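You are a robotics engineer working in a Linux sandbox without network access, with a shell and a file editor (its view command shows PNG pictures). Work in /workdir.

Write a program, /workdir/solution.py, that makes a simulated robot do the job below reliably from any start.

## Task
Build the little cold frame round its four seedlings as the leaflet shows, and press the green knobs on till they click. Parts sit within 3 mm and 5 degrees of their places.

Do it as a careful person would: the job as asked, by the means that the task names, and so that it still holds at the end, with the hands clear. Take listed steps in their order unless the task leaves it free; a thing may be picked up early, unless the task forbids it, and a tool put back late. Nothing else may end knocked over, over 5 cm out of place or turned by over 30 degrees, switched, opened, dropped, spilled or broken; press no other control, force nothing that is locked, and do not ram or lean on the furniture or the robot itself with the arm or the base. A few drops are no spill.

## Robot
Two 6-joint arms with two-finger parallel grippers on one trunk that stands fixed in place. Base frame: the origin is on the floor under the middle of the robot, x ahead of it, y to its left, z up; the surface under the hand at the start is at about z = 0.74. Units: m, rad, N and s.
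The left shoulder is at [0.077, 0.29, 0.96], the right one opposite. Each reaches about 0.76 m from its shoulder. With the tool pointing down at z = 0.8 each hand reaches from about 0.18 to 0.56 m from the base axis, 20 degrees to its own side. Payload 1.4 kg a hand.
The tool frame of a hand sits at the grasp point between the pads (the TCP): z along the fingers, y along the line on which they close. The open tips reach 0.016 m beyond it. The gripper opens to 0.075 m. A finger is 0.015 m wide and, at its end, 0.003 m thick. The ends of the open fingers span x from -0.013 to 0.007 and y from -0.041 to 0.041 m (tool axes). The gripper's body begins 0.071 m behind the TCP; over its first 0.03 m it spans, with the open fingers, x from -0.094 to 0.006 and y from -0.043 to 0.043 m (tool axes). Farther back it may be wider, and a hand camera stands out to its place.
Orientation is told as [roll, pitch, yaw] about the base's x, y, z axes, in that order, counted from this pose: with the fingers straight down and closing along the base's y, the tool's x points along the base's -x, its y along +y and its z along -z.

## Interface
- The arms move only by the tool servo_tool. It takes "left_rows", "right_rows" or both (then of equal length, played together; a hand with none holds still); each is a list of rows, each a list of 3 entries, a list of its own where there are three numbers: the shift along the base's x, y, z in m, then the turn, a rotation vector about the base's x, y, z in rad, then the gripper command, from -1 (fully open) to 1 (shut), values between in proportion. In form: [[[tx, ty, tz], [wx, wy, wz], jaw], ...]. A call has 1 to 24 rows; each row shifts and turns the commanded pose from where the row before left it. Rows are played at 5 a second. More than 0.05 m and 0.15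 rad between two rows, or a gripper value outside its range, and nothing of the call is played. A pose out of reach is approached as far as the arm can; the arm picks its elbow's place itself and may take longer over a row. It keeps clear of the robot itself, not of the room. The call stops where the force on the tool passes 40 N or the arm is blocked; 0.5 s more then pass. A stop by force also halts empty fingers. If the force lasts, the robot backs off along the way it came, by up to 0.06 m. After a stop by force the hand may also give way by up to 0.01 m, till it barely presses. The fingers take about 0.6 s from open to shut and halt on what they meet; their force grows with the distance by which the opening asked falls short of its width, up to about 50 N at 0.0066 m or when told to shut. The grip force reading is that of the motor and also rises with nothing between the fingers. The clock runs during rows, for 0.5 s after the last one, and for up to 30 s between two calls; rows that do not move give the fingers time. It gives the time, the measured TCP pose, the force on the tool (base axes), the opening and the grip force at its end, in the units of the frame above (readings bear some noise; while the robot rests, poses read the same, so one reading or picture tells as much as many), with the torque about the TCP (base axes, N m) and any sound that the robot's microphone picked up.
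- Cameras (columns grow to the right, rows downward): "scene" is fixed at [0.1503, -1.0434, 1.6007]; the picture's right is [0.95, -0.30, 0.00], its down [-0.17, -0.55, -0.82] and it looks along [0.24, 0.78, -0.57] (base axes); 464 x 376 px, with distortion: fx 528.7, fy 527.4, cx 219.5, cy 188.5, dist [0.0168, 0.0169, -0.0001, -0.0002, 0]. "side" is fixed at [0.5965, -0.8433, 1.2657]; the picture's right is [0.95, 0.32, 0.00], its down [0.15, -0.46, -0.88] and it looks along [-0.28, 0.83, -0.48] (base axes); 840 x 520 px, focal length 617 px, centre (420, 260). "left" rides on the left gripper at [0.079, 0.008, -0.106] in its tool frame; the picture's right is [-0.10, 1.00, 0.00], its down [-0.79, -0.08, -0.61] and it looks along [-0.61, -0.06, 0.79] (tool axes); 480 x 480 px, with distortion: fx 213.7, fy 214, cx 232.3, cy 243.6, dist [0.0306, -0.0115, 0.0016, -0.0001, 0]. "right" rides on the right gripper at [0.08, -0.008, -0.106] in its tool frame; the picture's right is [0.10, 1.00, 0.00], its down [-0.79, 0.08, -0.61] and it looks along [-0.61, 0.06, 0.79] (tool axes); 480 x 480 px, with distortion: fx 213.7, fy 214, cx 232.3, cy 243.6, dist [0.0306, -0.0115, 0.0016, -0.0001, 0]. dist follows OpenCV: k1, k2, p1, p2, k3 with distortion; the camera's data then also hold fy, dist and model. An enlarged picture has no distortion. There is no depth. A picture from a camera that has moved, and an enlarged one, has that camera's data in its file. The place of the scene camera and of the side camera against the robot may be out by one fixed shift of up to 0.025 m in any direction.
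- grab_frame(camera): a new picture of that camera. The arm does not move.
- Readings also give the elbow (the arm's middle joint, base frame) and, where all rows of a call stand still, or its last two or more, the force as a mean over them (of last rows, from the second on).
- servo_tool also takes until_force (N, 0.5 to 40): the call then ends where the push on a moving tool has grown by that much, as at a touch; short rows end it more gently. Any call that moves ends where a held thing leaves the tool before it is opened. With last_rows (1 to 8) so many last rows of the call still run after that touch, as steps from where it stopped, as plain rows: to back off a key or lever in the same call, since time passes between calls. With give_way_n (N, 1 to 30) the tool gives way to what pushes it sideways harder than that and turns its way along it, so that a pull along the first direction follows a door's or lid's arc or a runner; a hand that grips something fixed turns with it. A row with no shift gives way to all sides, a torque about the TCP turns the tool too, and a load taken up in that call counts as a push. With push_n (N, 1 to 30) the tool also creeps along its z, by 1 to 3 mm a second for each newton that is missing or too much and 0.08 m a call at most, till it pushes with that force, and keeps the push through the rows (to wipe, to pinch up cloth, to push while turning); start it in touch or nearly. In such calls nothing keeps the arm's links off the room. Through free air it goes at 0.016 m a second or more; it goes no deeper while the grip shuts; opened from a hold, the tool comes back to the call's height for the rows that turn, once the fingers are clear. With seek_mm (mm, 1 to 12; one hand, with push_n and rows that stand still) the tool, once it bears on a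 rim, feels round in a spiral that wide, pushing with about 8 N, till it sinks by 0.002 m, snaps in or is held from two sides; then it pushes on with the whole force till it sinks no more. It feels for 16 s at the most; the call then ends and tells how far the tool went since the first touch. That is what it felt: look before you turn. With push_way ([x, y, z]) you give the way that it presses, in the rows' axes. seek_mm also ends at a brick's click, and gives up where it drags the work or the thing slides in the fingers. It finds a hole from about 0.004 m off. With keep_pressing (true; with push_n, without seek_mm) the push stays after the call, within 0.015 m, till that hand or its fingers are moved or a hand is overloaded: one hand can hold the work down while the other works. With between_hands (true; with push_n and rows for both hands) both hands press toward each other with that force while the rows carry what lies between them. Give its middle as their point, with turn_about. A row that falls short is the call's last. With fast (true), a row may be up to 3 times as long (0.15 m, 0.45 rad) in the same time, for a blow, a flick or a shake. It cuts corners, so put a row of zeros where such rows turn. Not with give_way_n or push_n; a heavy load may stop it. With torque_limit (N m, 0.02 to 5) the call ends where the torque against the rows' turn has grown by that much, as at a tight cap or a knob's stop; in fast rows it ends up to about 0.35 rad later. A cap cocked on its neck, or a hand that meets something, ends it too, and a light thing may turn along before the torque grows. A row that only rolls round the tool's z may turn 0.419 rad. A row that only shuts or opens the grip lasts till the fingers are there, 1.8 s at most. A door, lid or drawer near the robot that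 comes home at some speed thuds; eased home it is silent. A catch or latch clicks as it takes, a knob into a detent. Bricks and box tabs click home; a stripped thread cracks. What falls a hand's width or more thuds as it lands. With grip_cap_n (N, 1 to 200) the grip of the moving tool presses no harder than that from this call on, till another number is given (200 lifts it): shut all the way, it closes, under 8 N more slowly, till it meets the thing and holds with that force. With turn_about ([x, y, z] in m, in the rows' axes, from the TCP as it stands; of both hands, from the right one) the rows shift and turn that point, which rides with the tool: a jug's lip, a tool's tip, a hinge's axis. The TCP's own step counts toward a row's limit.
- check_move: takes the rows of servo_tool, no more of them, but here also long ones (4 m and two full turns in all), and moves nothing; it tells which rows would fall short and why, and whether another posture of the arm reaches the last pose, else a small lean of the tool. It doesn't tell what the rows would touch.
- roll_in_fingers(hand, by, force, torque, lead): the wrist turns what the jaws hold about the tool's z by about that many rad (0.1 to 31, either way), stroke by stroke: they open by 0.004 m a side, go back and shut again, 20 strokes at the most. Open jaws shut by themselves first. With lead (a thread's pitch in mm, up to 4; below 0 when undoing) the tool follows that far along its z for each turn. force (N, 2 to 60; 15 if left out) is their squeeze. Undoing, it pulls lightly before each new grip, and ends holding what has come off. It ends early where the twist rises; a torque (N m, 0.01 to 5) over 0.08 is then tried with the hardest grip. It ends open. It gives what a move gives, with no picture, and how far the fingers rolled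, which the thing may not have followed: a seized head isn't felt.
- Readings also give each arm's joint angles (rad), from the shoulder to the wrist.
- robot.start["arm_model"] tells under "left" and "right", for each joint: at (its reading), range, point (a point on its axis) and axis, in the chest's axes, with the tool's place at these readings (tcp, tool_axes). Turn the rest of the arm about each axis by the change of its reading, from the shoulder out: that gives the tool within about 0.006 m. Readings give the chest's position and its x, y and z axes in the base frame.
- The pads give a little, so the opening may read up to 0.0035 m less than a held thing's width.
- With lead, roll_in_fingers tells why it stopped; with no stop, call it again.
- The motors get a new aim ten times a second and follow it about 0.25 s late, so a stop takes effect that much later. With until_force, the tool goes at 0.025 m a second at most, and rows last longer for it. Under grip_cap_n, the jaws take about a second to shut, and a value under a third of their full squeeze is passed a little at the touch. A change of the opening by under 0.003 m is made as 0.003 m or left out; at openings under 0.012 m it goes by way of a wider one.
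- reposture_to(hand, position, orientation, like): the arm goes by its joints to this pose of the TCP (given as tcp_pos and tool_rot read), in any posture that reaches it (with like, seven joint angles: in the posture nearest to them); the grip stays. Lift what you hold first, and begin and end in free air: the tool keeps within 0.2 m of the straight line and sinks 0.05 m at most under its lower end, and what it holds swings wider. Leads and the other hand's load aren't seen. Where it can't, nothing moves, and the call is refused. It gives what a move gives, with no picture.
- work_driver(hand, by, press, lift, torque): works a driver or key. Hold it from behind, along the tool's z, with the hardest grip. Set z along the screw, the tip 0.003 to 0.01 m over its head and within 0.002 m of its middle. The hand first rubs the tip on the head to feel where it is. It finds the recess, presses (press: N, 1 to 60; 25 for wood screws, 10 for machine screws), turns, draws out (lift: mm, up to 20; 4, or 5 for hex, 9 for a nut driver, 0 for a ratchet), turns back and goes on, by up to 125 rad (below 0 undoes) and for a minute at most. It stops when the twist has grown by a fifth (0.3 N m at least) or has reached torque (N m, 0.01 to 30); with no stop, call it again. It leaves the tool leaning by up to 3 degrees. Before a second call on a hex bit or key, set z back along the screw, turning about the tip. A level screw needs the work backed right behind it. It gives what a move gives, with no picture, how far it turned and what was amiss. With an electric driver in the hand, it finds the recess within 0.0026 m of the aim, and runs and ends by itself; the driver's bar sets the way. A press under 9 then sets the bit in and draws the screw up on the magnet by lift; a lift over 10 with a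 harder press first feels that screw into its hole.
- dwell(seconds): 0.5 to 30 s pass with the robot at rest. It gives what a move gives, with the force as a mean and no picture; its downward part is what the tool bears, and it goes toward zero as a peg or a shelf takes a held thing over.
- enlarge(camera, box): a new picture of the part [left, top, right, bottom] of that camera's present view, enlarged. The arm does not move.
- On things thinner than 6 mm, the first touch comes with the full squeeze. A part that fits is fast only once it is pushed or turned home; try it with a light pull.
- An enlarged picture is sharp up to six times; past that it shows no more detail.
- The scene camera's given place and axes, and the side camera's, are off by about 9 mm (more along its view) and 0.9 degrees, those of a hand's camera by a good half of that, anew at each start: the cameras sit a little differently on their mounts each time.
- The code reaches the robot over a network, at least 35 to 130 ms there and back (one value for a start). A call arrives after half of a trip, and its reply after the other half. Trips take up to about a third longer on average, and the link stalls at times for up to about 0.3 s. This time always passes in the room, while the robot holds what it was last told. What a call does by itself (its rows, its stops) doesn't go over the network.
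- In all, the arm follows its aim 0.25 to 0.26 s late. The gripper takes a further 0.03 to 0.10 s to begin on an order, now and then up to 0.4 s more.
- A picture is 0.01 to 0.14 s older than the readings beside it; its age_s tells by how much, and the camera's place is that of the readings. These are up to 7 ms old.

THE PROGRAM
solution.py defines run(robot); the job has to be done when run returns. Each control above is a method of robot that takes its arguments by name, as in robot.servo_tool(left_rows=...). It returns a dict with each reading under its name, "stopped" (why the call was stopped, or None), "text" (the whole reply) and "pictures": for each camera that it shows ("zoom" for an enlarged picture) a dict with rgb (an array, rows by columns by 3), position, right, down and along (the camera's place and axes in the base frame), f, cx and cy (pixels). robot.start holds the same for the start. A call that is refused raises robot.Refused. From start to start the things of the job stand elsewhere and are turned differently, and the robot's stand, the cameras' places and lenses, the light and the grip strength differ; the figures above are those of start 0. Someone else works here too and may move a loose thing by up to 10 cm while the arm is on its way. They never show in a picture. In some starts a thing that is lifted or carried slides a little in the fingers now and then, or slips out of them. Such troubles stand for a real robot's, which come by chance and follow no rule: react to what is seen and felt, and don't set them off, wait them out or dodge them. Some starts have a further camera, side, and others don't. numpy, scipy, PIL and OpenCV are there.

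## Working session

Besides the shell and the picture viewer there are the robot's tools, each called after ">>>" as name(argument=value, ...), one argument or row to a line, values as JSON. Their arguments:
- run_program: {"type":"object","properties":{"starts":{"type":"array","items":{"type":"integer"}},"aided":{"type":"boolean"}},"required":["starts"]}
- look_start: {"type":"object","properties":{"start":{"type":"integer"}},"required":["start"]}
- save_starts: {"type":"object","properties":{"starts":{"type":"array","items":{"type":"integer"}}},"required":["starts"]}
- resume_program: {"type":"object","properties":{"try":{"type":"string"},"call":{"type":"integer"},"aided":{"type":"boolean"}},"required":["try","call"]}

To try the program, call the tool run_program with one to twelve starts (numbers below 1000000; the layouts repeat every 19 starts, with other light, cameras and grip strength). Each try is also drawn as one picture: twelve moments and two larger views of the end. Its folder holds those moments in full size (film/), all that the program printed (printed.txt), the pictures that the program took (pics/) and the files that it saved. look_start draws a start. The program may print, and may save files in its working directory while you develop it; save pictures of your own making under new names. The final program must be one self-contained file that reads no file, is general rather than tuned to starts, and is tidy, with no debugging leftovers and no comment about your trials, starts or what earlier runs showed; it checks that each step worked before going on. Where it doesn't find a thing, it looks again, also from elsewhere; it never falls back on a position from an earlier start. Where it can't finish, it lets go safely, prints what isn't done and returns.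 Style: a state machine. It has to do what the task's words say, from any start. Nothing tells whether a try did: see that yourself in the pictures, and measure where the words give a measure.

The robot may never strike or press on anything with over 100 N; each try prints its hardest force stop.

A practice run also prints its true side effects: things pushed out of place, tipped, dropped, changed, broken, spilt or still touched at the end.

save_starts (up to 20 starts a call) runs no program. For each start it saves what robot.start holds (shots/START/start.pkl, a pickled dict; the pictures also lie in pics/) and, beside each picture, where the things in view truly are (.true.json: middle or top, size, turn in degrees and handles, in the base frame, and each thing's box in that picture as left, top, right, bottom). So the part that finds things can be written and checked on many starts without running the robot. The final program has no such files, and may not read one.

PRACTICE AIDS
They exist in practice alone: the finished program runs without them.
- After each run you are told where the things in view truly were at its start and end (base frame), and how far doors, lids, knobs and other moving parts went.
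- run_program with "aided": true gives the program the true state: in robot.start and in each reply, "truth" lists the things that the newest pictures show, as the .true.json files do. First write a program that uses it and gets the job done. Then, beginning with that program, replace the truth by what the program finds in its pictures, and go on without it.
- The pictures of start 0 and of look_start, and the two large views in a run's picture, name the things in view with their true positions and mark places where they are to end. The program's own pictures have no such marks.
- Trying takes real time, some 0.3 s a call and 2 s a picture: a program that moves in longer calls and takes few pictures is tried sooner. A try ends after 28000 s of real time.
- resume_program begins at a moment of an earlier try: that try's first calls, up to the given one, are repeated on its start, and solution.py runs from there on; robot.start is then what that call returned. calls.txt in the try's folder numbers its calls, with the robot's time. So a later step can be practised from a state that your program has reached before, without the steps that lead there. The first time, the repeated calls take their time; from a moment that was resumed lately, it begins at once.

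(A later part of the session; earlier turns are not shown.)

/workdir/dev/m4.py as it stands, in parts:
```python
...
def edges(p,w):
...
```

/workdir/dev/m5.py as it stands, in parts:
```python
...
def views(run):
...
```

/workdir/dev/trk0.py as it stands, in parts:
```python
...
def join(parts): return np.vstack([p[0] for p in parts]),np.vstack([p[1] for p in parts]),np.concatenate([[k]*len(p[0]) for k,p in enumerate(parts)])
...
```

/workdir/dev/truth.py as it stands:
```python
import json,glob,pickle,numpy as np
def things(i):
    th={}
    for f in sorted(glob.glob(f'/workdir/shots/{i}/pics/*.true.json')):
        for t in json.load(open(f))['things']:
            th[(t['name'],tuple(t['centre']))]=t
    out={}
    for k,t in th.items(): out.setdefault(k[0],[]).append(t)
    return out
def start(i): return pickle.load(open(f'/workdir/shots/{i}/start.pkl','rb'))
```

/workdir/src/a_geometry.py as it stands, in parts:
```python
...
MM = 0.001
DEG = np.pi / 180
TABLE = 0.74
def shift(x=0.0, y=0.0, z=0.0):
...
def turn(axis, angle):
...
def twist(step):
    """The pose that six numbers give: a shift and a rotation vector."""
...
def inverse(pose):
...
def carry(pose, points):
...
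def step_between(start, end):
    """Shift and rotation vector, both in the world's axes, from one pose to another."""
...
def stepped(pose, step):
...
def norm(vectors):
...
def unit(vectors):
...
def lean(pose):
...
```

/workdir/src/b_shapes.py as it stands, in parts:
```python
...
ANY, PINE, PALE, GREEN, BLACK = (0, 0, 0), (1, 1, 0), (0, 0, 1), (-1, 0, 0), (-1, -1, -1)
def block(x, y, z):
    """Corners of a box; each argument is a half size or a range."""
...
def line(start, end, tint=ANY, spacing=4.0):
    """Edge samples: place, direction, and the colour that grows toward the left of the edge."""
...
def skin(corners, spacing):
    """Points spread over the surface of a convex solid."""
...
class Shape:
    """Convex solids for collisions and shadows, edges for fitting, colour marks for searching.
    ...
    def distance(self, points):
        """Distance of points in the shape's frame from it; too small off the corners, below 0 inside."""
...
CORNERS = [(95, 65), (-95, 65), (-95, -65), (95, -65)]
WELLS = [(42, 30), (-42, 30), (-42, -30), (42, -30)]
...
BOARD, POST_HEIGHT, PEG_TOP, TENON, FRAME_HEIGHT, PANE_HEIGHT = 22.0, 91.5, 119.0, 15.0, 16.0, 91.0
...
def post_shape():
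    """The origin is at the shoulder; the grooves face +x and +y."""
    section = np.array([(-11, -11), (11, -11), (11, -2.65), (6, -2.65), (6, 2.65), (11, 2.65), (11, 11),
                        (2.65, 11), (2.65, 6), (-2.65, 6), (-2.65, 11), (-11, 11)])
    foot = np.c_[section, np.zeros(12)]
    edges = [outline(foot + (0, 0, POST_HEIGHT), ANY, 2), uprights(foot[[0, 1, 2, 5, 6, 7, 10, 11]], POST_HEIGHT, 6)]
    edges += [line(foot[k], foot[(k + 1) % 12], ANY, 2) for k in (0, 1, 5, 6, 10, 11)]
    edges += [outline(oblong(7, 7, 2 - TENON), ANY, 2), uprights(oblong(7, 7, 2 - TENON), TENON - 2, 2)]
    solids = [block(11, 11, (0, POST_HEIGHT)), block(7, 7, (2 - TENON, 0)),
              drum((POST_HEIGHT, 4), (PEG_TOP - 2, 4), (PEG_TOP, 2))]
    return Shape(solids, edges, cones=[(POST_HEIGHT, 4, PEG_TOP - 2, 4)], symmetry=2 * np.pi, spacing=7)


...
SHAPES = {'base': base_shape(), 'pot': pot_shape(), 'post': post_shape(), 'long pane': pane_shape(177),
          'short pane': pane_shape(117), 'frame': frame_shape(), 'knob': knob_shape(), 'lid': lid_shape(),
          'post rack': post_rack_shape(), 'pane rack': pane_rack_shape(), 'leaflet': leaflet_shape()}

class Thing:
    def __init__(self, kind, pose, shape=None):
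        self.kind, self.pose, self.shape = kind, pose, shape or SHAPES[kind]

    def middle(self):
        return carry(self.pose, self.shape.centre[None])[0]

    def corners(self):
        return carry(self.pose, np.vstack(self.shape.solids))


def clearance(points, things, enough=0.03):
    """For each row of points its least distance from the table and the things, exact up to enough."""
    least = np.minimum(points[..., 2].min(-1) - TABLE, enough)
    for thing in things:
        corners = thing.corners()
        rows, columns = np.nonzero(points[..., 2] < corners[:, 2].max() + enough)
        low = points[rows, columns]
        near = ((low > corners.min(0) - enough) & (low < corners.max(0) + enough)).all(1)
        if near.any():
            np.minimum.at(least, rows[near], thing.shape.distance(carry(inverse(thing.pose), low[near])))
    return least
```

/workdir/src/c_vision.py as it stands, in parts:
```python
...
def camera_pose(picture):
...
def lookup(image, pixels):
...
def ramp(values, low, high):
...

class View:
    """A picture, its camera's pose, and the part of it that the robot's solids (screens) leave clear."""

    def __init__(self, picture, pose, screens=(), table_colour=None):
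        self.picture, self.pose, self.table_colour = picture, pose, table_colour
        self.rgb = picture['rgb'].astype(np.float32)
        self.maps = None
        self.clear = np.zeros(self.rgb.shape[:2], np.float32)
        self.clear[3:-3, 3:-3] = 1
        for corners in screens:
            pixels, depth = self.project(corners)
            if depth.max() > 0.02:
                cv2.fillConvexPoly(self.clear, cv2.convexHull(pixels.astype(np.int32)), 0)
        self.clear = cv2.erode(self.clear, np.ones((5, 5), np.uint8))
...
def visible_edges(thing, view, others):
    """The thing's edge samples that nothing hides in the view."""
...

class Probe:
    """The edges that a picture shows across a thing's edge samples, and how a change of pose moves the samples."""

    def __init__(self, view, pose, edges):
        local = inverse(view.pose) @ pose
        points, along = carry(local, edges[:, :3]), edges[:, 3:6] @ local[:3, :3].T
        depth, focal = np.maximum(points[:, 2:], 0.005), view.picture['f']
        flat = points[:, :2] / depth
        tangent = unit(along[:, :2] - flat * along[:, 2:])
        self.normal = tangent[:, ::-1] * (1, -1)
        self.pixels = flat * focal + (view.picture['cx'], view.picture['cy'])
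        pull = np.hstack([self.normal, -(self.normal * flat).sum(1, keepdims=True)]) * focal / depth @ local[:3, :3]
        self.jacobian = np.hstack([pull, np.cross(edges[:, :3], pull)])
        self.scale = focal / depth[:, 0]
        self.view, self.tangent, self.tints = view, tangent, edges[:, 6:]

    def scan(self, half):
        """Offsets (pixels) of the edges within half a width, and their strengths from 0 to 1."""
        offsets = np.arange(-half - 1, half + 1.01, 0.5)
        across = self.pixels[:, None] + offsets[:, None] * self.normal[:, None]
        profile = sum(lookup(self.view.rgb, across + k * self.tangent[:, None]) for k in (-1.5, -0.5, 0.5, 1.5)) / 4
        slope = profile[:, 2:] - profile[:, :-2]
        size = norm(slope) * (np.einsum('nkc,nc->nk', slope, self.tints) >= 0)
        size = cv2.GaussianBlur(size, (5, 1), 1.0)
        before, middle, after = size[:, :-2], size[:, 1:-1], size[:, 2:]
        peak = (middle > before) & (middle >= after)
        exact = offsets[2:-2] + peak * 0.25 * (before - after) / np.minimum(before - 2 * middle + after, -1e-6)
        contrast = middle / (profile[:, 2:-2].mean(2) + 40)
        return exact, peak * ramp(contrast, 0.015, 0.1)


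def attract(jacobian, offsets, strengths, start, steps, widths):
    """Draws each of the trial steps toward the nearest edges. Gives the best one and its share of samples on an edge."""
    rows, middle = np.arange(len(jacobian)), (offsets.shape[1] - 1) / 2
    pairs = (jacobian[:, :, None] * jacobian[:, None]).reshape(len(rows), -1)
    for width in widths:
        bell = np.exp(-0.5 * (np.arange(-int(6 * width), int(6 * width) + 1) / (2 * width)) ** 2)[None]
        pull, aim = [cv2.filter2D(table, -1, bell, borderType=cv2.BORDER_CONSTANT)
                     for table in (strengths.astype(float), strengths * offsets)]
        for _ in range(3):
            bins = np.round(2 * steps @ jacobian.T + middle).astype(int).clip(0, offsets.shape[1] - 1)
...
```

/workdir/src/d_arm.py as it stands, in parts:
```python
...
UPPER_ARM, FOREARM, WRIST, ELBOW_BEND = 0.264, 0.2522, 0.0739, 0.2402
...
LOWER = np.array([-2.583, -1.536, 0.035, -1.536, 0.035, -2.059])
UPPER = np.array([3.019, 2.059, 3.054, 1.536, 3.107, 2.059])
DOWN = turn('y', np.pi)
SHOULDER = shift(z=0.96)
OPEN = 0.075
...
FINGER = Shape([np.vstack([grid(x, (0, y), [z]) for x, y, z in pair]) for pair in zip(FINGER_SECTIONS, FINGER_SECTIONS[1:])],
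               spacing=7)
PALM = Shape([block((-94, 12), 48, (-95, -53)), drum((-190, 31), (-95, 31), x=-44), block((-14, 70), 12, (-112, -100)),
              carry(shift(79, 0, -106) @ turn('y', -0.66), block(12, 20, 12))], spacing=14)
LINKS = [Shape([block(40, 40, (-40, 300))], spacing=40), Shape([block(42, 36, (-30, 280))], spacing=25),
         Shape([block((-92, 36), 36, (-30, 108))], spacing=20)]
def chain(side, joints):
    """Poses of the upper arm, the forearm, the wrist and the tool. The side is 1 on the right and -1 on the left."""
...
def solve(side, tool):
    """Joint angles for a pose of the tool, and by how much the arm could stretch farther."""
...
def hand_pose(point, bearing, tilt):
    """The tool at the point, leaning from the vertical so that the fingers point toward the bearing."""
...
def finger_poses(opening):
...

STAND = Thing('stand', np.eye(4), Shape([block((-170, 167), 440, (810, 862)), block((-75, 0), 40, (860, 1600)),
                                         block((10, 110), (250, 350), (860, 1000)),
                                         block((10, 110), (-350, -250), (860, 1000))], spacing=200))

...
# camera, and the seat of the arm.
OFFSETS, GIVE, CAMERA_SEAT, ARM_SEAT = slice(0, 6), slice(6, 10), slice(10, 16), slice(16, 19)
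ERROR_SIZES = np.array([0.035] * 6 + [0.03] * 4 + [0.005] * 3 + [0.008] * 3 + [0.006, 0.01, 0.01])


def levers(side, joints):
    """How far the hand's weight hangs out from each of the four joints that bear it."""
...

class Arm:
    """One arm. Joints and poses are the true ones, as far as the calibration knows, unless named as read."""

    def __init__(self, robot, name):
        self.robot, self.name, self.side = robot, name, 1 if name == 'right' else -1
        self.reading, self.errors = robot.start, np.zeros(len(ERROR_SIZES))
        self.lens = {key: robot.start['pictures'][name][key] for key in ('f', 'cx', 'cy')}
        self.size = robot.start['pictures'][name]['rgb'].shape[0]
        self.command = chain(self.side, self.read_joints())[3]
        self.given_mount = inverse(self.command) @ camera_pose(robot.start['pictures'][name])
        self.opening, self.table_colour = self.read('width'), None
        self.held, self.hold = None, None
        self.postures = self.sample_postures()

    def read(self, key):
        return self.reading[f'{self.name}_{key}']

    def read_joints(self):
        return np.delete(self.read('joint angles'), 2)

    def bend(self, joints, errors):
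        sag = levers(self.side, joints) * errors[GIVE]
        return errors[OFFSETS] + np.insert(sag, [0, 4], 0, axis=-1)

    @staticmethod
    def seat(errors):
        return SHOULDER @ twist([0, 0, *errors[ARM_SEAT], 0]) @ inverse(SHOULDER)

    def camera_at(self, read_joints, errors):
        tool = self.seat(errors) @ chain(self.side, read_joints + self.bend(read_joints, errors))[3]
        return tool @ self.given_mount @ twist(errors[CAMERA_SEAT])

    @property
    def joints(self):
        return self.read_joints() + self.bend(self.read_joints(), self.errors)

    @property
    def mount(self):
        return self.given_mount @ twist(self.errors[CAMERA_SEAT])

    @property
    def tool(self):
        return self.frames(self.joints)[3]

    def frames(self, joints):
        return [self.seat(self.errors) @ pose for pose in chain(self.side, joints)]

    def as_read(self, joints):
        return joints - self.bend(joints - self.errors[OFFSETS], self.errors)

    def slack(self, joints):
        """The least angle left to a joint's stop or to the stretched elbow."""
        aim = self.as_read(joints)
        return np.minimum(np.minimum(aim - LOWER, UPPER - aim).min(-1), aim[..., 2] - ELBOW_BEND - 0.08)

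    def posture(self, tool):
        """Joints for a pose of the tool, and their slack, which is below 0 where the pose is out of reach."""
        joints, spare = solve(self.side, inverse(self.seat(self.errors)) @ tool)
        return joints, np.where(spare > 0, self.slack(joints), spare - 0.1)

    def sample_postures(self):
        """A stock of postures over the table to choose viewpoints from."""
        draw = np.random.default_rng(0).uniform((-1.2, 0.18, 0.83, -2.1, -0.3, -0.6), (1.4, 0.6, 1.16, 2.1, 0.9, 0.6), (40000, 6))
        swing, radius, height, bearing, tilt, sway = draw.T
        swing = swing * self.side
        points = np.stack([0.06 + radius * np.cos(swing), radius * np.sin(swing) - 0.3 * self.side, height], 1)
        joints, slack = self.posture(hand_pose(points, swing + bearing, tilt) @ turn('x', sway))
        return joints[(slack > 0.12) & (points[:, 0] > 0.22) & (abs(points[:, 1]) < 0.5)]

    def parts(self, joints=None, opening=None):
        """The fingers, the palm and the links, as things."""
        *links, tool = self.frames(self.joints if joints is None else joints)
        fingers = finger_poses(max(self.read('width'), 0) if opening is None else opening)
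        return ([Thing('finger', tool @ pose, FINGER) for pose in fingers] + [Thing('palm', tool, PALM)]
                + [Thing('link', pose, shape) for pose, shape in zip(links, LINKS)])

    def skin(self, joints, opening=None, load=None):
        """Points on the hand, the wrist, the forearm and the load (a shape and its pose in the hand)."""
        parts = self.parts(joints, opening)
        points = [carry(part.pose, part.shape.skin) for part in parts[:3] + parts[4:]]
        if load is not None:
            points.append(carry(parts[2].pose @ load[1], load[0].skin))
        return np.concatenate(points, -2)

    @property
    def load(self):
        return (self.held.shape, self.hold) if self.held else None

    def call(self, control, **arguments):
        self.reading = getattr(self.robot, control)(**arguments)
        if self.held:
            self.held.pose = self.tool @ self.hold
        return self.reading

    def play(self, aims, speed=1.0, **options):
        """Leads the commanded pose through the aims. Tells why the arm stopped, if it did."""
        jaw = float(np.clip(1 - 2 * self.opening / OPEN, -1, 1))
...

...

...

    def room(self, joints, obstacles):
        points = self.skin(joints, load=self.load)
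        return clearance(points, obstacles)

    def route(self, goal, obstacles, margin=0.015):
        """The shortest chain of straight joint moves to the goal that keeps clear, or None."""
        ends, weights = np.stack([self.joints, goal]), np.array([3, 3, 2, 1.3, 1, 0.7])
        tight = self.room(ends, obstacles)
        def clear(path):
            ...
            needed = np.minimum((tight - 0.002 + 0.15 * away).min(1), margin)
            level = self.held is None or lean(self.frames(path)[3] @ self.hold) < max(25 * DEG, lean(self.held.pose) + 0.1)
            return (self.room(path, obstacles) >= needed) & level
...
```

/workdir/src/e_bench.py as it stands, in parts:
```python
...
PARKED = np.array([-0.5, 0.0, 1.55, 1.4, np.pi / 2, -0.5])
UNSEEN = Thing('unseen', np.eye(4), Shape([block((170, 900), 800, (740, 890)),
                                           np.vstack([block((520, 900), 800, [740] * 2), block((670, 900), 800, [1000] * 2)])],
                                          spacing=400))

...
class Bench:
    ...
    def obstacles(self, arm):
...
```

```bash
cd /workdir; cp -r src dev/src_ctx2; python - <<'E'
import re
p='src/b_shapes.py'; s=open(p).read()
s=s.replace('''class Thing:
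    def __init__(self, kind, pose, shape=None):
        self.kind, self.pose, self.shape = kind, pose, shape or SHAPES[kind]
''','''class Node:
    """Has a pose, and may ride on a parent node at an offset."""

    def __init__(self, offset, parent=None):
        self.offset, self.parent = offset, parent

    @property
    def pose(self):
        return self.offset if self.parent is None else self.parent.pose @ self.offset

    def ride(self, parent):
        self.offset, self.parent = self.pose if parent is None else inverse(parent.pose) @ self.pose, parent

    def rides_on(self, node):
        return self is node or (self.parent is not None and self.parent.rides_on(node))


class Thing(Node):
    def __init__(self, kind, offset, parent=None, shape=None):
        super().__init__(offset, parent)
        self.kind, self.shape = kind, shape or SHAPES[kind]
''')
open(p,'w').write(s)

p='src/c_vision.py'; s=open(p).read()
s=s.replace('''class View:
    """A picture, its camera's pose, and the part of it that the robot's solids (screens) leave clear."""

    def __init__(self, picture, pose, screens=(), table_colour=None):
        self.picture, self.pose, self.table_colour = picture, pose, table_colour
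''','''class View(Node):
    """A picture, its camera's pose, and the part of it that the robot's solids (screens) leave clear."""

    def __init__(self, picture, mount, hand=None, screens=(), table_colour=None):
        super().__init__(mount, hand)
        self.picture, self.table_colour = picture, table_colour
''')
i=s.index('class Probe:')
s=s[:i]+'''class Probe:
    """The edges that a view shows across a thing's edge samples, and how a change of pose moves the samples."""

    def __init__(self, thing, view, edges):
        local = inverse(view.pose) @ thing.pose
        points, along = carry(local, edges[:, :3]), edges[:, 3:6] @ local[:3, :3].T
        depth, focal = np.maximum(points[:, 2:], 0.005), view.picture['f']
        flat = points[:, :2] / depth
        self.tangent = unit(along[:, :2] - flat * along[:, 2:])
        self.normal = self.tangent[:, ::-1] * (1, -1)
        self.pixels = flat * focal + (view.picture['cx'], view.picture['cy'])
        self.pull = np.hstack([self.normal, -(self.normal * flat).sum(1, keepdims=True)]) * focal / depth
        self.thing, self.view, self.points, self.tints = thing, view, points, edges[:, 6:]

    def jacobian(self, node):
        local = inverse(node.pose) @ self.view.pose
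        pull = self.pull @ local[:3, :3].T * (self.thing.rides_on(node) - self.view.rides_on(node))
        return np.hstack([pull, np.cross(carry(local, self.points), pull)])

    def scan(self, half):
        """Offsets (pixels) of the edges within half a width, and their strengths from 0 to 1."""
        offsets = np.arange(-half - 1, half + 1.01, 0.5)
        across = self.pixels[:, None] + offsets[:, None] * self.normal[:, None]
        profile = sum(lookup(self.view.rgb, across + k * self.tangent[:, None]) for k in (-1.5, -0.5, 0.5, 1.5)) / 4
        slope = profile[:, 2:] - profile[:, :-2]
        size = norm(slope) * (np.einsum('nkc,nc->nk', slope, self.tints) >= 0)
        size = cv2.GaussianBlur(size, (5, 1), 1.0)
        before, middle, after = size[:, :-2], size[:, 1:-1], size[:, 2:]
        peak = (middle > before) & (middle >= after)
        exact = offsets[2:-2] + peak * 0.25 * (before - after) / np.minimum(before - 2 * middle + after, -1e-6)
        contrast = middle / (profile[:, 2:-2].mean(2) + 40)
        return exact, peak * ramp(contrast, 0.015, 0.1)


def attract(jacobian, trust, offsets, strengths, start, steps, widths):
    """Draws each of the trial steps toward the nearest edges. Gives the best one, and how well each sample lies on an edge."""
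    rows, middle = np.arange(len(jacobian)), (offsets.shape[1] - 1) / 2
    pairs = (jacobian[:, :, None] * jacobian[:, None]).reshape(len(rows), -1)
    for width in widths:
        bell = np.exp(-0.5 * (np.arange(-int(6 * width), int(6 * width) + 1) / (2 * width)) ** 2)[None]
        pull, aim = [cv2.filter2D(table, -1, bell, borderType=cv2.BORDER_CONSTANT)
                     for table in (strengths.astype(float), strengths * offsets)]
        for _ in range(3):
            bins = np.round(2 * steps @ jacobian.T + middle).astype(int).clip(0, offsets.shape[1] - 1)
            support = pull[rows, bins].clip(1e-6, None)
            weights = support / (support + 0.3) * trust / (0.35 * width) ** 2
            normal = (weights @ pairs).reshape(len(steps), len(start), -1) + np.eye(len(start))
            slope = (weights * aim[rows, bins] / support) @ jacobian - start
            steps = np.linalg.solve(normal, slope[..., None])[..., 0]
    best = (support.clip(0, 1) @ trust - 0.08 * norm(steps + start) ** 2).argmax()
    return steps[best], support[best].clip(0, 1)


def fit(freedoms, things, views, others=()):
    """Moves nodes within their freedoms till the things' edges match the views. Gives each thing's matching share."""
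    owners = np.repeat(range(len(freedoms)), [freedom.shape[1] for freedom in freedoms.values()])
    amounts, random = np.zeros(len(owners)), np.random.default_rng(0)
    for boldness, count in ((1.0, 100), (0.2, 20), (0.0, 1)):
        seen = [(thing, view, visible_edges(thing, view, others)) for thing in things for view in views]
        probes = [Probe(*sighting) for sighting in seen if len(sighting[2]) >= 8]
        if not probes:
            return np.zeros(len(things))
        jacobian = np.block([[probe.jacobian(node) @ freedom for node, freedom in freedoms.items()] for probe in probes])
        sizes = np.array([len(probe.pixels) for probe in probes])
        doubt = min(boldness * np.percentile(norm(jacobian), 80), 25.0)
        offsets, strengths = [np.vstack(part) for part in zip(*[probe.scan(int(2.5 * doubt) + 4) for probe in probes])]
        trust, step = np.repeat(20 / np.maximum(sizes, 60), sizes), 0 * amounts
        widths = np.geomspace(max(doubt / 4, 1.0), 1.0 if boldness else 0.7, 3)
        for owner in range(len(freedoms) if boldness else 1):
            steps = np.where(owners == owner, random.normal(0, 1.1 * boldness, (count, len(owners))), step)
            steps[0] = step
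            step, support = attract(jacobian, trust, offsets, strengths, amounts, steps, widths)
        for owner, (node, freedom) in enumerate(freedoms.items()):
            node.offset = node.offset @ twist(freedom @ step[owners == owner])
        amounts += step
    sampled = np.repeat([things.index(probe.thing) for probe in probes], sizes)
    return np.bincount(sampled, support, len(things)) / np.bincount(sampled, None, len(things)).clip(40, None)
'''
open(p,'w').write(s)

p='src/d_arm.py'; s=open(p).read()
s=s.replace('''               spacing=7)
PALM''','''               [line((5.95, 2.88, 13), (5.9, 5.6, -2), ANY, 1), line((3, 0, 14.2), (-4, 0, 14.2), ANY, 1),
                line((-7.14, 0, 12), (-17.8, 0, 0), ANY, 1), line((4.55, 1.2, 16), (4.55, 1.9, 16), ANY, 0.15)], spacing=7)
FINGER.opaque = Shape([block(1, 1, (-61, -60))])
PALM''')
s=s.replace("STAND = Thing('stand', np.eye(4), Shape([block((-170, 167), 440, (810, 862)), block((-75, 0), 40, (860, 1600)),\n                                         block((10, 110), (250, 350), (860, 1000)),\n                                         block((10, 110), (-350, -250), (860, 1000))], spacing=200))",
"STAND = Thing('stand', np.eye(4), shape=Shape([block((-170, 167), 440, (810, 862)), block((-75, 0), 40, (860, 1600)),\n                                               block((10, 110), (250, 350), (860, 1000)),\n                                               block((10, 110), (-350, -250), (860, 1000))], spacing=200))")
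s=s.replace('''slice(16, 19)
ERROR_SIZES = np.array([0.035] * 6 + [0.03] * 4 + [0.005] * 3 + [0.008] * 3 + [0.006, 0.01, 0.01])
''','''slice(16, 21)
ERROR_SIZES = np.array([0.02, 0.02, 0.02, 0.035, 0.025, 0.035] + [0.02] * 4 + [0.005] * 3 + [0.008] * 3
                       + [0.005, 0.003, 0.01, 0.01, 0.01])
''')
i=s.index('class Arm:'); j=s.index('    def room(self')
s=s[:i]+'''class Arm:
    """One arm. Joints and poses are the true ones, as far as the calibration knows, unless named as read.

    The hand is a node at the tool, made anew after each move; views and the held thing ride on it.
    """

    def __init__(self, robot, name):
        self.robot, self.name, self.side = robot, name, 1 if name == 'right' else -1
        self.reading, self.errors = robot.start, np.zeros(len(ERROR_SIZES))
        self.lens = {key: robot.start['pictures'][name][key] for key in ('f', 'cx', 'cy')}
        self.size = robot.start['pictures'][name]['rgb'].shape[0]
        self.command = chain(self.side, self.read_joints())[3]
        self.given_mount = inverse(self.command) @ camera_pose(robot.start['pictures'][name])
        self.opening, self.table_colour, self.held = self.read('width'), None, None
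        self.postures = self.sample_postures()
        self.renew_hand()

    def read(self, key):
        return self.reading[f'{self.name}_{key}']

    def read_joints(self):
        return np.delete(self.read('joint angles'), 2)

    def bend(self, joints, errors):
        sag = levers(self.side, joints) * errors[GIVE]
        return errors[OFFSETS] + np.insert(sag, [0, 4], 0, axis=-1)

    @staticmethod
    def seat(errors):
        return SHOULDER @ twist([*errors[ARM_SEAT], 0]) @ inverse(SHOULDER)

    def tool_at(self, read_joints, errors):
        return self.seat(errors) @ chain(self.side, read_joints + self.bend(read_joints, errors))[3]

    def mount_at(self, errors):
        return self.given_mount @ twist(errors[CAMERA_SEAT])

    @property
    def joints(self):
        return self.read_joints() + self.bend(self.read_joints(), self.errors)

    @property
    def mount(self):
        return self.mount_at(self.errors)

    def renew_hand(self):
        self.hand = Node(self.frames(self.joints)[3])
        if self.held:
            self.held.parent = self.hand

    def frames(self, joints):
        return [self.seat(self.errors) @ pose for pose in chain(self.side, joints)]

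    def as_read(self, joints):
        return joints - self.bend(joints - self.errors[OFFSETS], self.errors)

    def slack(self, joints):
        """The least angle left to a joint's stop or to the stretched elbow."""
        aim = self.as_read(joints)
        return np.minimum(np.minimum(aim - LOWER, UPPER - aim).min(-1), (aim[..., 2] - ELBOW_BEND) / 2 - 0.05)

    def posture(self, tool):
        """Joints for a pose of the tool, and their slack, which is below 0 where the pose is out of reach."""
        joints, spare = solve(self.side, inverse(self.seat(self.errors)) @ tool)
        return joints, np.where(spare > 0, self.slack(joints), spare - 0.1)

    def sample_postures(self):
        """A stock of postures over the table to choose viewpoints from."""
        draw = np.random.default_rng(0).uniform((-1.2, 0.18, 0.83, -2.1, -0.3, -0.6), (1.4, 0.6, 1.16, 2.1, 0.9, 0.6), (40000, 6))
        swing, radius, height, bearing, tilt, sway = draw.T
        swing = swing * self.side
        points = np.stack([0.06 + radius * np.cos(swing), radius * np.sin(swing) - 0.3 * self.side, height], 1)
        joints, slack = self.posture(hand_pose(points, swing + bearing, tilt) @ turn('x', sway))
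        return joints[(slack > 0.12) & (points[:, 0] > 0.22) & (abs(points[:, 1]) < 0.5)]

    def parts(self, joints=None, opening=None):
        """The fingers, the palm and the links, as things."""
        *links, tool = self.frames(self.joints if joints is None else joints)
        fingers = finger_poses(max(self.read('width'), 0) if opening is None else opening)
        return ([Thing('finger', tool @ pose, shape=FINGER) for pose in fingers] + [Thing('palm', tool, shape=PALM)]
                + [Thing('link', pose, shape=shape) for pose, shape in zip(links, LINKS)])

    def call(self, control, **arguments):
        self.reading = getattr(self.robot, control)(**arguments)
        self.renew_hand()
        return self.reading

    def play(self, aims, speed=1.0, **options):
        """Leads the commanded pose through the aims. Tells why the arm stopped, if it did."""
        jaw = float(np.clip(1 - 2 * self.opening / OPEN, -1, 1))
        rows, passed = [], []
        for aim in aims:
            step = step_between(self.command, aim)
            count = int(max(norm(step[:3]) / 0.049, norm(step[3:]) / 0.147) / speed) + 1
            rows += [[(step[:3] / count).tolist(), (step[3:] / count).tolist(), jaw]] * count
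            passed.extend(stepped(self.command, np.linspace(0, 1, 200)[:, None] * step))
            self.command = aim
        for first in range(0, len(rows), 24):
            stop = self.call('servo_tool', **{f'{self.name}_rows': rows[first:first + 24]}, **options)['stopped']
            if stop:
                apart = step_between(np.array(passed), chain(self.side, self.read_joints())[3])
                self.command = passed[np.argmin(norm(apart * (1, 1, 1, 0.1, 0.1, 0.1)))]
                return stop
        return None

    def swing_to(self, joints, speed=1.0):
        """A straight move of the joints."""
        start, end = solve(self.side, self.command)[0], self.as_read(joints)
        poses = chain(self.side, np.linspace(start, end, 200))[3]
        steps = step_between(poses[:-1], poses[1:])
        rows = np.cumsum(np.maximum(norm(steps[:, :3]) / 0.044, norm(steps[:, 3:]) / 0.132)) / speed
        cuts = np.searchsorted(rows, np.linspace(0, rows[-1], int(rows[-1]) + 2)[1:-1])
        return self.play([*poses[cuts + 1], poses[-1]], speed)

    def grip(self, opening, **options):
        self.opening = opening
        self.play([self.command], **options)

'''+s[j:]
s=s.replace('''    def room(self, joints, obstacles):
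        points = self.skin(joints, load=self.load)
        return clearance(points, obstacles)
''','''    def room(self, joints, obstacles):
        """How far the hand, the wrist, the forearm and the held thing keep from the obstacles."""
        parts = self.parts(joints)
        if self.held:
            parts.append(Thing(self.held.kind, parts[2].pose @ self.held.offset))
        return clearance(parts[:3] + parts[4:], obstacles)
''')
s=s.replace("lean(self.frames(path)[3] @ self.hold)","lean(self.frames(path)[3] @ self.held.offset)")
open(p,'w').write(s)

p='src/b_shapes.py'; s=open(p).read()
s=s.replace('''def clearance(points, things, enough=0.03):
    """For each row of points its least distance from the table and the things, exact up to enough."""
    least = np.minimum(points[..., 2].min(-1) - TABLE, enough)
    for thing in things:''','''def clearance(movers, things, enough=0.03):
    """For each of the movers' stacked poses the least distance from the table and the things, exact up to enough."""
    points = np.concatenate([carry(mover.pose, mover.shape.skin) for mover in movers], -2)
    least = np.minimum(points[..., 2].min(-1) - TABLE, enough)
    for thing in things:''')
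open(p,'w').write(s)
E
cd dev; python - <<'E'
import truth,numpy as np
for i in range(19):
    t=truth.things(i); print(i,{k:len(v) for k,v in t.items()} if i==0 else '', t['frame base'][0]['centre'][:2],t['frame base'][0]['yaw'],'panes',[p['centre'][:2] for p in t['long pane']][-1],t['long pane'][0]['yaw'],'frame',t['top frame'][0]['centre'][:2],t['top frame'][0]['yaw'],[len(t[k]) for k in('potted seedling','corner post','short pane','long pane','frame lid')])
E
cat t_plan.py | head -30; cat m_leaf.py | head -20
```

```text
0 {'frame base': 1, 'potted seedling': 4, 'corner post': 4, 'short pane': 2, 'long pane': 2, 'top frame': 1, 'frame lid': 2} [0.434, 0.069] -81.0 panes [0.636, 0.359] -91.0 frame [0.354, 0.36] -88.0 [4, 4, 2, 2, 2]
1  [0.456, 0.121] -91.0 panes [0.592, 0.375] -98.0 frame [0.329, 0.396] -80.0 [4, 4, 2, 2, 2]
2  [0.355, 0.015] -91.0 panes [0.541, 0.335] -73.0 frame [0.275, 0.298] -89.0 [4, 4, 2, 2, 2]
3  [0.429, 0.229] 87.0 panes [0.566, 0.533] -79.0 frame [0.317, 0.506] -91.0 [4, 4, 2, 2, 2]
4  [0.495, -0.064] 170.0 panes [0.612, 0.267] -87.0 frame [0.374, 0.246] -89.0 [4, 4, 2, 2, 2]
5  [0.44, -0.03] -90.0 panes [0.588, 0.27] -54.0 frame [0.325, 0.225] -90.0 [4, 4, 2, 2, 2]
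6  [0.388, -0.001] 0.0 panes [0.554, 0.268] -101.0 frame [0.275, 0.28] -90.0 [4, 4, 2, 2, 2]
7  [0.357, 0.051] -84.0 panes [0.554, 0.303] -95.0 frame [0.298, 0.351] -96.0 [4, 4, 2, 2, 2]
8  [0.44, 0.17] -90.0 panes [0.594, 0.472] -95.0 frame [0.348, 0.446] -89.0 [4, 4, 2, 2, 2]
9  [0.459, 0.136] -89.0 panes [0.598, 0.38] -89.0 frame [0.343, 0.401] -99.0 [4, 4, 2, 2, 2]
10  [0.456, 0.16] 82.0 panes [0.621, 0.435] -82.0 frame [0.357, 0.461] 76.0 [4, 4, 2, 2, 2]
11  [0.402, 0.148] 2.0 panes [0.609, 0.377] -101.0 frame [0.35, 0.399] -84.0 [4, 4, 2, 2, 2]
12  [0.448, 0.042] -2.0 panes [0.63, 0.312] -93.0 frame [0.372, 0.338] -89.0 [4, 4, 2, 2, 2]
13  [0.49, 0.07] -90.0 panes [0.663, 0.37] -82.0 frame [0.409, 0.366] -91.0 [4, 4, 2, 2, 2]
14  [0.446, 0.173] -88.0 panes [0.604, 0.455] -90.0 frame [0.348, 0.449] -92.0 [4, 4, 2, 2, 2]
15  [0.434, 0.161] -83.0 panes [0.615, 0.465] -81.0 frame [0.355, 0.484] -93.0 [4, 4, 2, 2, 2]
16  [0.429, 0.036] -177.0 panes [0.551, 0.251] -92.0 frame [0.309, 0.309] -88.0 [4, 4, 2, 2, 2]
17  [0.489, 0.064] -89.0 panes [0.639, 0.308] -73.0 frame [0.382, 0.368] -95.0 [4, 4, 2, 2, 2]
18  [0.443, 0.17] -75.0 panes [0.585, 0.437] -83.0 frame [0.33, 0.438] -91.0 [4, 4, 2, 2, 2]
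import sys,time; sys.path.insert(0,'/workdir/src')
from e_bench import *
from truth import *
np.set_printoptions(precision=2,suppress=True,linewidth=170)
class R: start=start(0)
t=time.time(); b=Bench(R); print(time.time()-t,[len(a.postures) for a in b.arms],len(FINGER.skin),len(PALM.skin),[len(l.skin) for l in LINKS])
b.base=Thing('base',shift(.434,.069,.762)@turn('z',1.5))
print(levers(1,PARKED),levers(-1,PARKED+[0,0,0,0,.5,0]),levers(1,PARKED+[0,0,0,0,.5,0]))
for arm in b.arms:
    print(arm.frames(PARKED)[3][:3,3], arm.route(PARKED,b.obstacles(arm)),time.time()-t)
    P=b.cover(arm, grid(np.arange(0.24, 0.8, 0.04), np.arange(-0.1, 0.6, 0.04) * -arm.side, [TABLE]), 4); print(P,(arm.frames(P)[3]@arm.mount)[:,:3,3],time.time()-t)
    P=np.array(b.varied_postures(arm,7)); print(P,time.time()-t)
from t_base import *
def reg(i):
    d=start(i); p=d['pictures']['side']; b=things(i)['frame base'][0]; B=shift(*(np.array(b['centre'])+[0,0,.011]))@turn('z',b['yaw']*DEG)
    v=View(p,camera_pose(p)); t=Thing('base',B); P,sh=fit(t,[v],spread(15,15,15,1,1,1)); v.pose=B@inverse(P)@v.pose; print(i,'share',sh); return v
def back(v,u,z):
    r=v.pose[:3,:3]@[(u[0]-v.picture['cx'])/v.picture['f'],(u[1]-v.picture['cy'])/v.picture['f'],1]; return v.pose[:3,3]+r*(z-v.pose[2,3])/r[2]
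V={i:reg(i) for i in (2,13,0,1)}
obs={2:[((-1,1),(66,98)),((1,1),(315,40)),((1,0),(398,216))],13:[((-1,1),(975-840,112)),((1,1),(1167-840,80)),((1,0),(1228-840,228))],0:[((1,0),(670,860-520)),((-1,0),(654,738-520)),((-1,1),(781,610-520))],1:[((1,0),(1388-840,892-520)),((1,1),(1506-840,748-520)),((-1,1),(1499-840,688-520))]}
def f(x):
    w,h,t=x[:3]; r=[]
    for k,(i,o) in enumerate(obs.items()):
        P=shift(x[3+3*k],x[4+3*k],.741)@turn('z',x[5+3*k])
        for (a,b),u in o: r.append(V[i].project(carry(P,np.array([[b*h*np.sin(t),-a*w/2,b*h*np.cos(t)]])))[0][0]-u)
    return np.concatenate(r)
s=least_squares(f,[.42,.3,.5]+[.7,0,0]*4); print(s.x[:3]*[1000,1000,57.3],s.x[3:].reshape(-1,3)*[1000,1000,57.3],s.fun)
for z in(.89,.9): print('platform',z,back(V[0],(158,862-520),z),back(V[0],(318,629-520),z),back(V[13],(1335-840,432),z),back(V[1],(1194-840,716-520),z),back(V[1],(975-840,862-520),z))
print('table',back(V[1],(988-840,985-520),.74),back(V[1],(1250-840,736-520),.74),back(V[0],(468,661-520),.74),'stand',back(V[1],(1516-840,921-520),.74))
np.set_printoptions(precision=3)
for z in(.85,.86,.87): print('platform',z,back(V[0],(158,862-520),z),back(V[0],(318,629-520),z),back(V[13],(1335-840,432),z),back(V[1],(1194-840,716-520),z),back(V[1],(975-840,862-520),z), back(V[0],(220,700-520),z))
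```

```bash
cd /workdir; python - <<'E'
p='src/e_bench.py'; s=open(p).read()
s=s.replace("UNSEEN = Thing('unseen', np.eye(4), Shape([block((170, 900), 800, (740, 890)),\n                                           np.vstack([block((520, 900), 800, [740] * 2), block((670, 900), 800, [1000] * 2)])],\n                                          spacing=400))",
"UNSEEN = Thing('unseen', np.eye(4), shape=Shape([block((170, 900), 800, (740, 890)),\n                                                 np.vstack([block((520, 900), 800, [740] * 2), block((670, 900), 800, [1000] * 2)])],\n                                                spacing=400))")
open(p,'w').write(s)
E
cat > src/f_plan.py <<'E'
from e_bench import *

# ----------------------------------------------------------------------------
# How each kind of part is held, where it goes, and which grasp suits a move.
# ----------------------------------------------------------------------------

LEAD_IN = 12 * MM


class Handling:
    """How a kind of part is held and put in; given in millimetres, degrees and newtons.

    styles: (height on the part, offset along it, lean of the hand, depth toward the finger tips, cost).
    Each style is tried from a number of bearings. entry: how far above its seat the part first meets it.
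    """

    def __init__(self, kind, width, styles, bearings, lift, hover=0, entry=0, squeeze=200, floor=-100):
        height, along, tilt, depth, costs = np.array(styles, float).T
        grasps = shift(along * MM, 0, height * MM) @ turn('y', -tilt * DEG) @ DOWN @ shift(2 * MM, 0, -depth * MM)
        sunk = floor * MM - carry(grasps, FINGER.skin)[..., 2].min(1)
        grasps = shift(z=sunk.clip(0, None)) @ grasps
        free = SHAPES[kind].distance(carry(grasps, PALM.skin)).min(1) > 4 * MM
        self.grasps = turn('z', np.arange(bearings) * 2 * np.pi / bearings) @ grasps[free, None]
        self.costs = (costs + (abs(tilt - 15) / 35) ** 2)[free, None]
        self.width, self.lift, self.hover, self.entry = np.array([width, lift, hover, entry]) * MM
        self.squeeze = squeeze
        self.turns = range(0, bearings, max(1, round(SHAPES[kind].symmetry / (2 * np.pi) * bearings)))


def styles(heights, offsets, tilts, depths, price=0.0):
    """Every combination; the first height, offset and depth are the best ones."""
    return [(h, a, t, d, 0.3 * (h != heights[0]) + price * abs(a) + 1.0 * (d != depths[0]))
            for h, a, t, d in itertools.product(heights, offsets, tilts, depths)]


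TILTS = (-15, 0, 10, 20, 30, 40, 50, 60)
HANDLING = {
    'base': Handling('base', 21, styles([-4], [-42, 42], TILTS, [13]), 2, lift=40, floor=-5),
    'pot': Handling('pot', 46, styles([41], [0], TILTS[1:], [2]) + styles([42], [0], (55, 60, 64), [0, 10])[1::2], 24,
                    lift=60, hover=80, entry=7, squeeze=10),
    'post': Handling('post', 22, styles([76, 58], [0], TILTS, [0]), 4, lift=55, hover=60, entry=TENON),
    'short pane': Handling('short pane', 4, styles([82], [0, -20, 20, -38], TILTS, [0], 0.015), 2,
                           lift=35, hover=124, entry=POST_HEIGHT),
    'long pane': Handling('long pane', 4, styles([82], [0, -25, 25, -50], TILTS, [0], 0.015), 2,
                          lift=35, hover=124, entry=POST_HEIGHT),
    'frame': Handling('frame', 26, styles([5], [0, -15], TILTS, [13], 0.03), 2, lift=40, hover=40, entry=PEG_TOP - POST_HEIGHT, floor=1.5),
    'knob': Handling('knob', 20, styles([16.5], [0], TILTS[1:], [4]), 24, lift=70, hover=35, entry=11.5, floor=3),
    'lid': Handling('lid', 20, styles([25], [0], TILTS[1:], [3]), 24, lift=55, hover=40, entry=5.7, floor=8)}
HANDLING['frame'].grasps = turn('z', 90 * DEG) @ HANDLING['frame'].grasps

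WELL_DEPTH, RACK_DEPTH, LEDGE = 7.0, 16.0, 10.3


def seat_at(x, y, z, yaw=0):
    return shift(x * MM, y * MM, z * MM) @ turn('z', yaw * DEG)


# The leaflet's steps in their order, each with its seats on the base.
SEATS = {'pot': [seat_at(x, y, -WELL_DEPTH) for x, y in WELLS],
         'post': [seat_at(x, y, 0, 180 + 90 * k) for k, (x, y) in enumerate(CORNERS)],
         'short pane': [seat_at(x, 0, 0, 90) for x in (-95, 95)],
         'long pane': [seat_at(0, y, 0) for y in (-65, 65)],
         'frame': [seat_at(0, 0, POST_HEIGHT)],
         'knob': [seat_at(x, y, POST_HEIGHT + FRAME_HEIGHT) for x, y in CORNERS],
         'lid': [seat_at(x, 0, POST_HEIGHT + LEDGE) for x in (-44.5, 44.5)]}


def rate(arm, tools, rise, opening, obstacles=None):
    """What it costs to bring the hand straight down to each of the tool poses; infinite where it can't be done."""
    heights = shift(z=np.array([0, rise / 2, rise + LEAD_IN]))
    joints, slack = arm.posture(heights @ tools[..., None, :, :])
    slack = slack.min(-1)
    costs = np.where(slack > 0.03, 0.08 / slack.clip(0.03, None), np.inf)
    if obstacles is not None and np.isfinite(costs).any():
        parts = arm.parts(joints[slack > 0.03].reshape(-1, 6), opening)
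        fingers, rest = [clearance(group, obstacles).reshape(-1, 3).min(1) for group in (parts[:2], parts[2:3] + parts[4:])]
        tight = ramp(fingers, 8 * MM, 0) + 2 * ramp(rest, 25 * MM, 0)
        costs[slack > 0.03] += np.where((fingers > 1 * MM) & (rest > 5 * MM), tight, np.inf)
    return costs
E
cat > dev/world.py <<'E'
from util import *
def world(i):
    b=Bench(type('R',(),dict(start=truth.start(0)))); t=truth.things(i); T=[]
    P=lambda d,z:shift(*d['centre'][:2],z)@turn('z',d['yaw']*DEG)
    b.base=Thing('base',P(t['frame base'][0],.762)); T.append(b.base)
    for n,k,z in(('potted seedling','pot',.74),('corner post','post',.762),('short pane','short pane',.746),('long pane','long pane',.746),('top frame','frame',.74),('frame lid','lid',.74)):
        T+=[Thing(k,P(d,z)) for d in t[n]]
    posts=sorted([x for x in T if x.kind=='post'],key=lambda x:x.pose[1,3]); d=posts[-1].pose[:2,3]-posts[0].pose[:2,3]
    T.append(Thing('post rack',shift(*np.mean([x.pose[:2,3] for x in posts],0),.74)@turn('z',np.arctan2(d[1],d[0])-np.pi/2)))
    panes=sorted([x for x in T if 'pane' in x.kind],key=lambda x:x.pose[0,3]); d=panes[-1].pose[:2,3]-panes[0].pose[:2,3]
    b.rack=Thing('pane rack',shift(*np.mean([x.pose[:2,3] for x in panes],0),.74)@turn('z',np.arctan2(d[1],d[0])-np.pi/2)); T.append(b.rack)
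    for x in panes: x.ride(b.rack)
    b.things=T; return b
E
cat > dev/a1.py <<'E'
from world import *
for i in range(19):
    b=world(i); out=[]; t0=time.time()
    for kind,seats in SEATS.items():
        H=HANDLING[kind]; things=[t for t in b.things if t.kind==kind]
        R=lambda pose,rise,gap,skip:np.array([rate(a,pose@H.grasps,rise,H.width+gap,[t for t in b.things if t is not skip]+[STAND]) for a in b.arms])
        picks=[R(t.pose,H.lift,.016,t)+H.costs for t in things]
        places=[np.min([np.roll(c,-k,-1) for k in H.turns],0) for c in [R(b.base.pose@s,H.hover,.006,None) for s in seats]]
        if things:
            M=np.array([[(p+q).min() for q in places] for p in picks]).clip(0,99)
            best=min(itertools.permutations(range(len(seats))),key=lambda o:M[range(len(o)),o].sum())
            out.append(kind[:5]+' '+' '.join(('%.0f'%M[k,j] if M[k,j]<99 else ('P' if picks[k].min()>99 else '')+('S' if places[j].min()>99 else '')+'x') for k,j in enumerate(best)))
            if kind!='pot':
                for k,j in enumerate(best): things[k].parent,things[k].offset=b.base,seats[j]
            else:
                for k,j in enumerate(best): things[k].parent,things[k].offset=b.base,seats[j]
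        else: out.append(kind+' '+' '.join('%.0f'%q.min() for q in places))
    print(i,' | '.join(out),'%.1fs'%(time.time()-t0))
E
cd dev; python a1.py
```

```text
0 pot 1 1 2 0 | post 1 1 1 1 | short 0 1 | long  Px Px | frame 1 | knob 1 1 1 1 | lid 0 0 2.8s
1 pot 1 1 1 0 | post 1 1 3 1 | short 0 1 | long  1 5 | frame 1 | knob 1 1 1 1 | lid 0 0 3.1s
2 pot 1 1 0 0 | post 0 1 1 0 | short 0 1 | long  1 1 | frame 3 | knob 1 1 1 1 | lid 0 0 3.7s
3 pot 1 0 0 1 | post 1 1 1 1 | short 0 0 | long  1 Px | frame 1 | knob 1 1 1 1 | lid 0 0 3.1s
4 pot 0 0 1 1 | post 1 2 1 3 | short 1 Sx | long  3 Px | frame 4 | knob 1 1 1 1 | lid 0 1 2.6s
5 pot 0 0 1 1 | post 1 2 1 1 | short 0 4 | long  1 x | frame 1 | knob 1 1 1 1 | lid 0 0 2.9s
6 pot 2 0 0 0 | post 1 1 1 1 | short 0 2 | long  1 1 | frame 4 | knob 1 1 1 1 | lid 2 0 3.9s
7 pot 1 1 0 0 | post 1 1 1 0 | short 0 1 | long  1 1 | frame 1 | knob 1 1 1 1 | lid 0 0 3.7s
8 pot 1 1 0 1 | post 2 1 2 0 | short 0 0 | long  1 x | frame 1 | knob 1 1 1 1 | lid 0 0 2.9s
9 pot 1 3 1 0 | post 1 1 3 1 | short 0 1 | long  1 Px | frame 1 | knob 1 1 1 1 | lid 0 1 2.7s
10 pot 1 1 1 1 | post 1 1 3 2 | short 0 1 | long  PSx Px | frame 1 | knob 1 1 1 1 | lid 0 0 2.8s
11 pot 0 3 1 0 | post 1 1 1 1 | short 1 0 | long  1 x | frame 1 | knob 1 1 1 1 | lid 1 0 2.9s
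12 pot 1 0 1 0 | post 1 1 1 3 | short 0 Sx | long  Px Px | frame 1 | knob 1 1 1 1 | lid 1 0 2.7s
13 pot 1 1 1 0 | post 1 x x 1 | short 1 Px | long  Px PSx | frame 1 | knob 1 1 1 1 | lid 0 1 2.4s
14 pot 3 1 1 1 | post 1 1 2 1 | short 0 1 | long  1 Px | frame 1 | knob 1 1 1 1 | lid 0 0 2.9s
15 pot Px 1 1 0 | post 1 1 3 1 | short 0 1 | long  Px Px | frame 1 | knob 1 1 1 1 | lid 0 0 3.0s
16 pot 0 0 0 0 | post 1 1 3 0 | short 0 3 | long  1 1 | frame 1 | knob 1 1 1 1 | lid 1 0 3.5s
17 pot 1 1 2 0 | post 1 x x 1 | short 0 2 | long  3 PSx | frame 1 | knob 1 1 1 1 | lid 1 1 2.5s
18 pot 2 1 1 1 | post 2 1 2 1 | short 0 1 | long  1 Px | frame 1 | knob 1 1 1 1 | lid 1 0 2.8s
```

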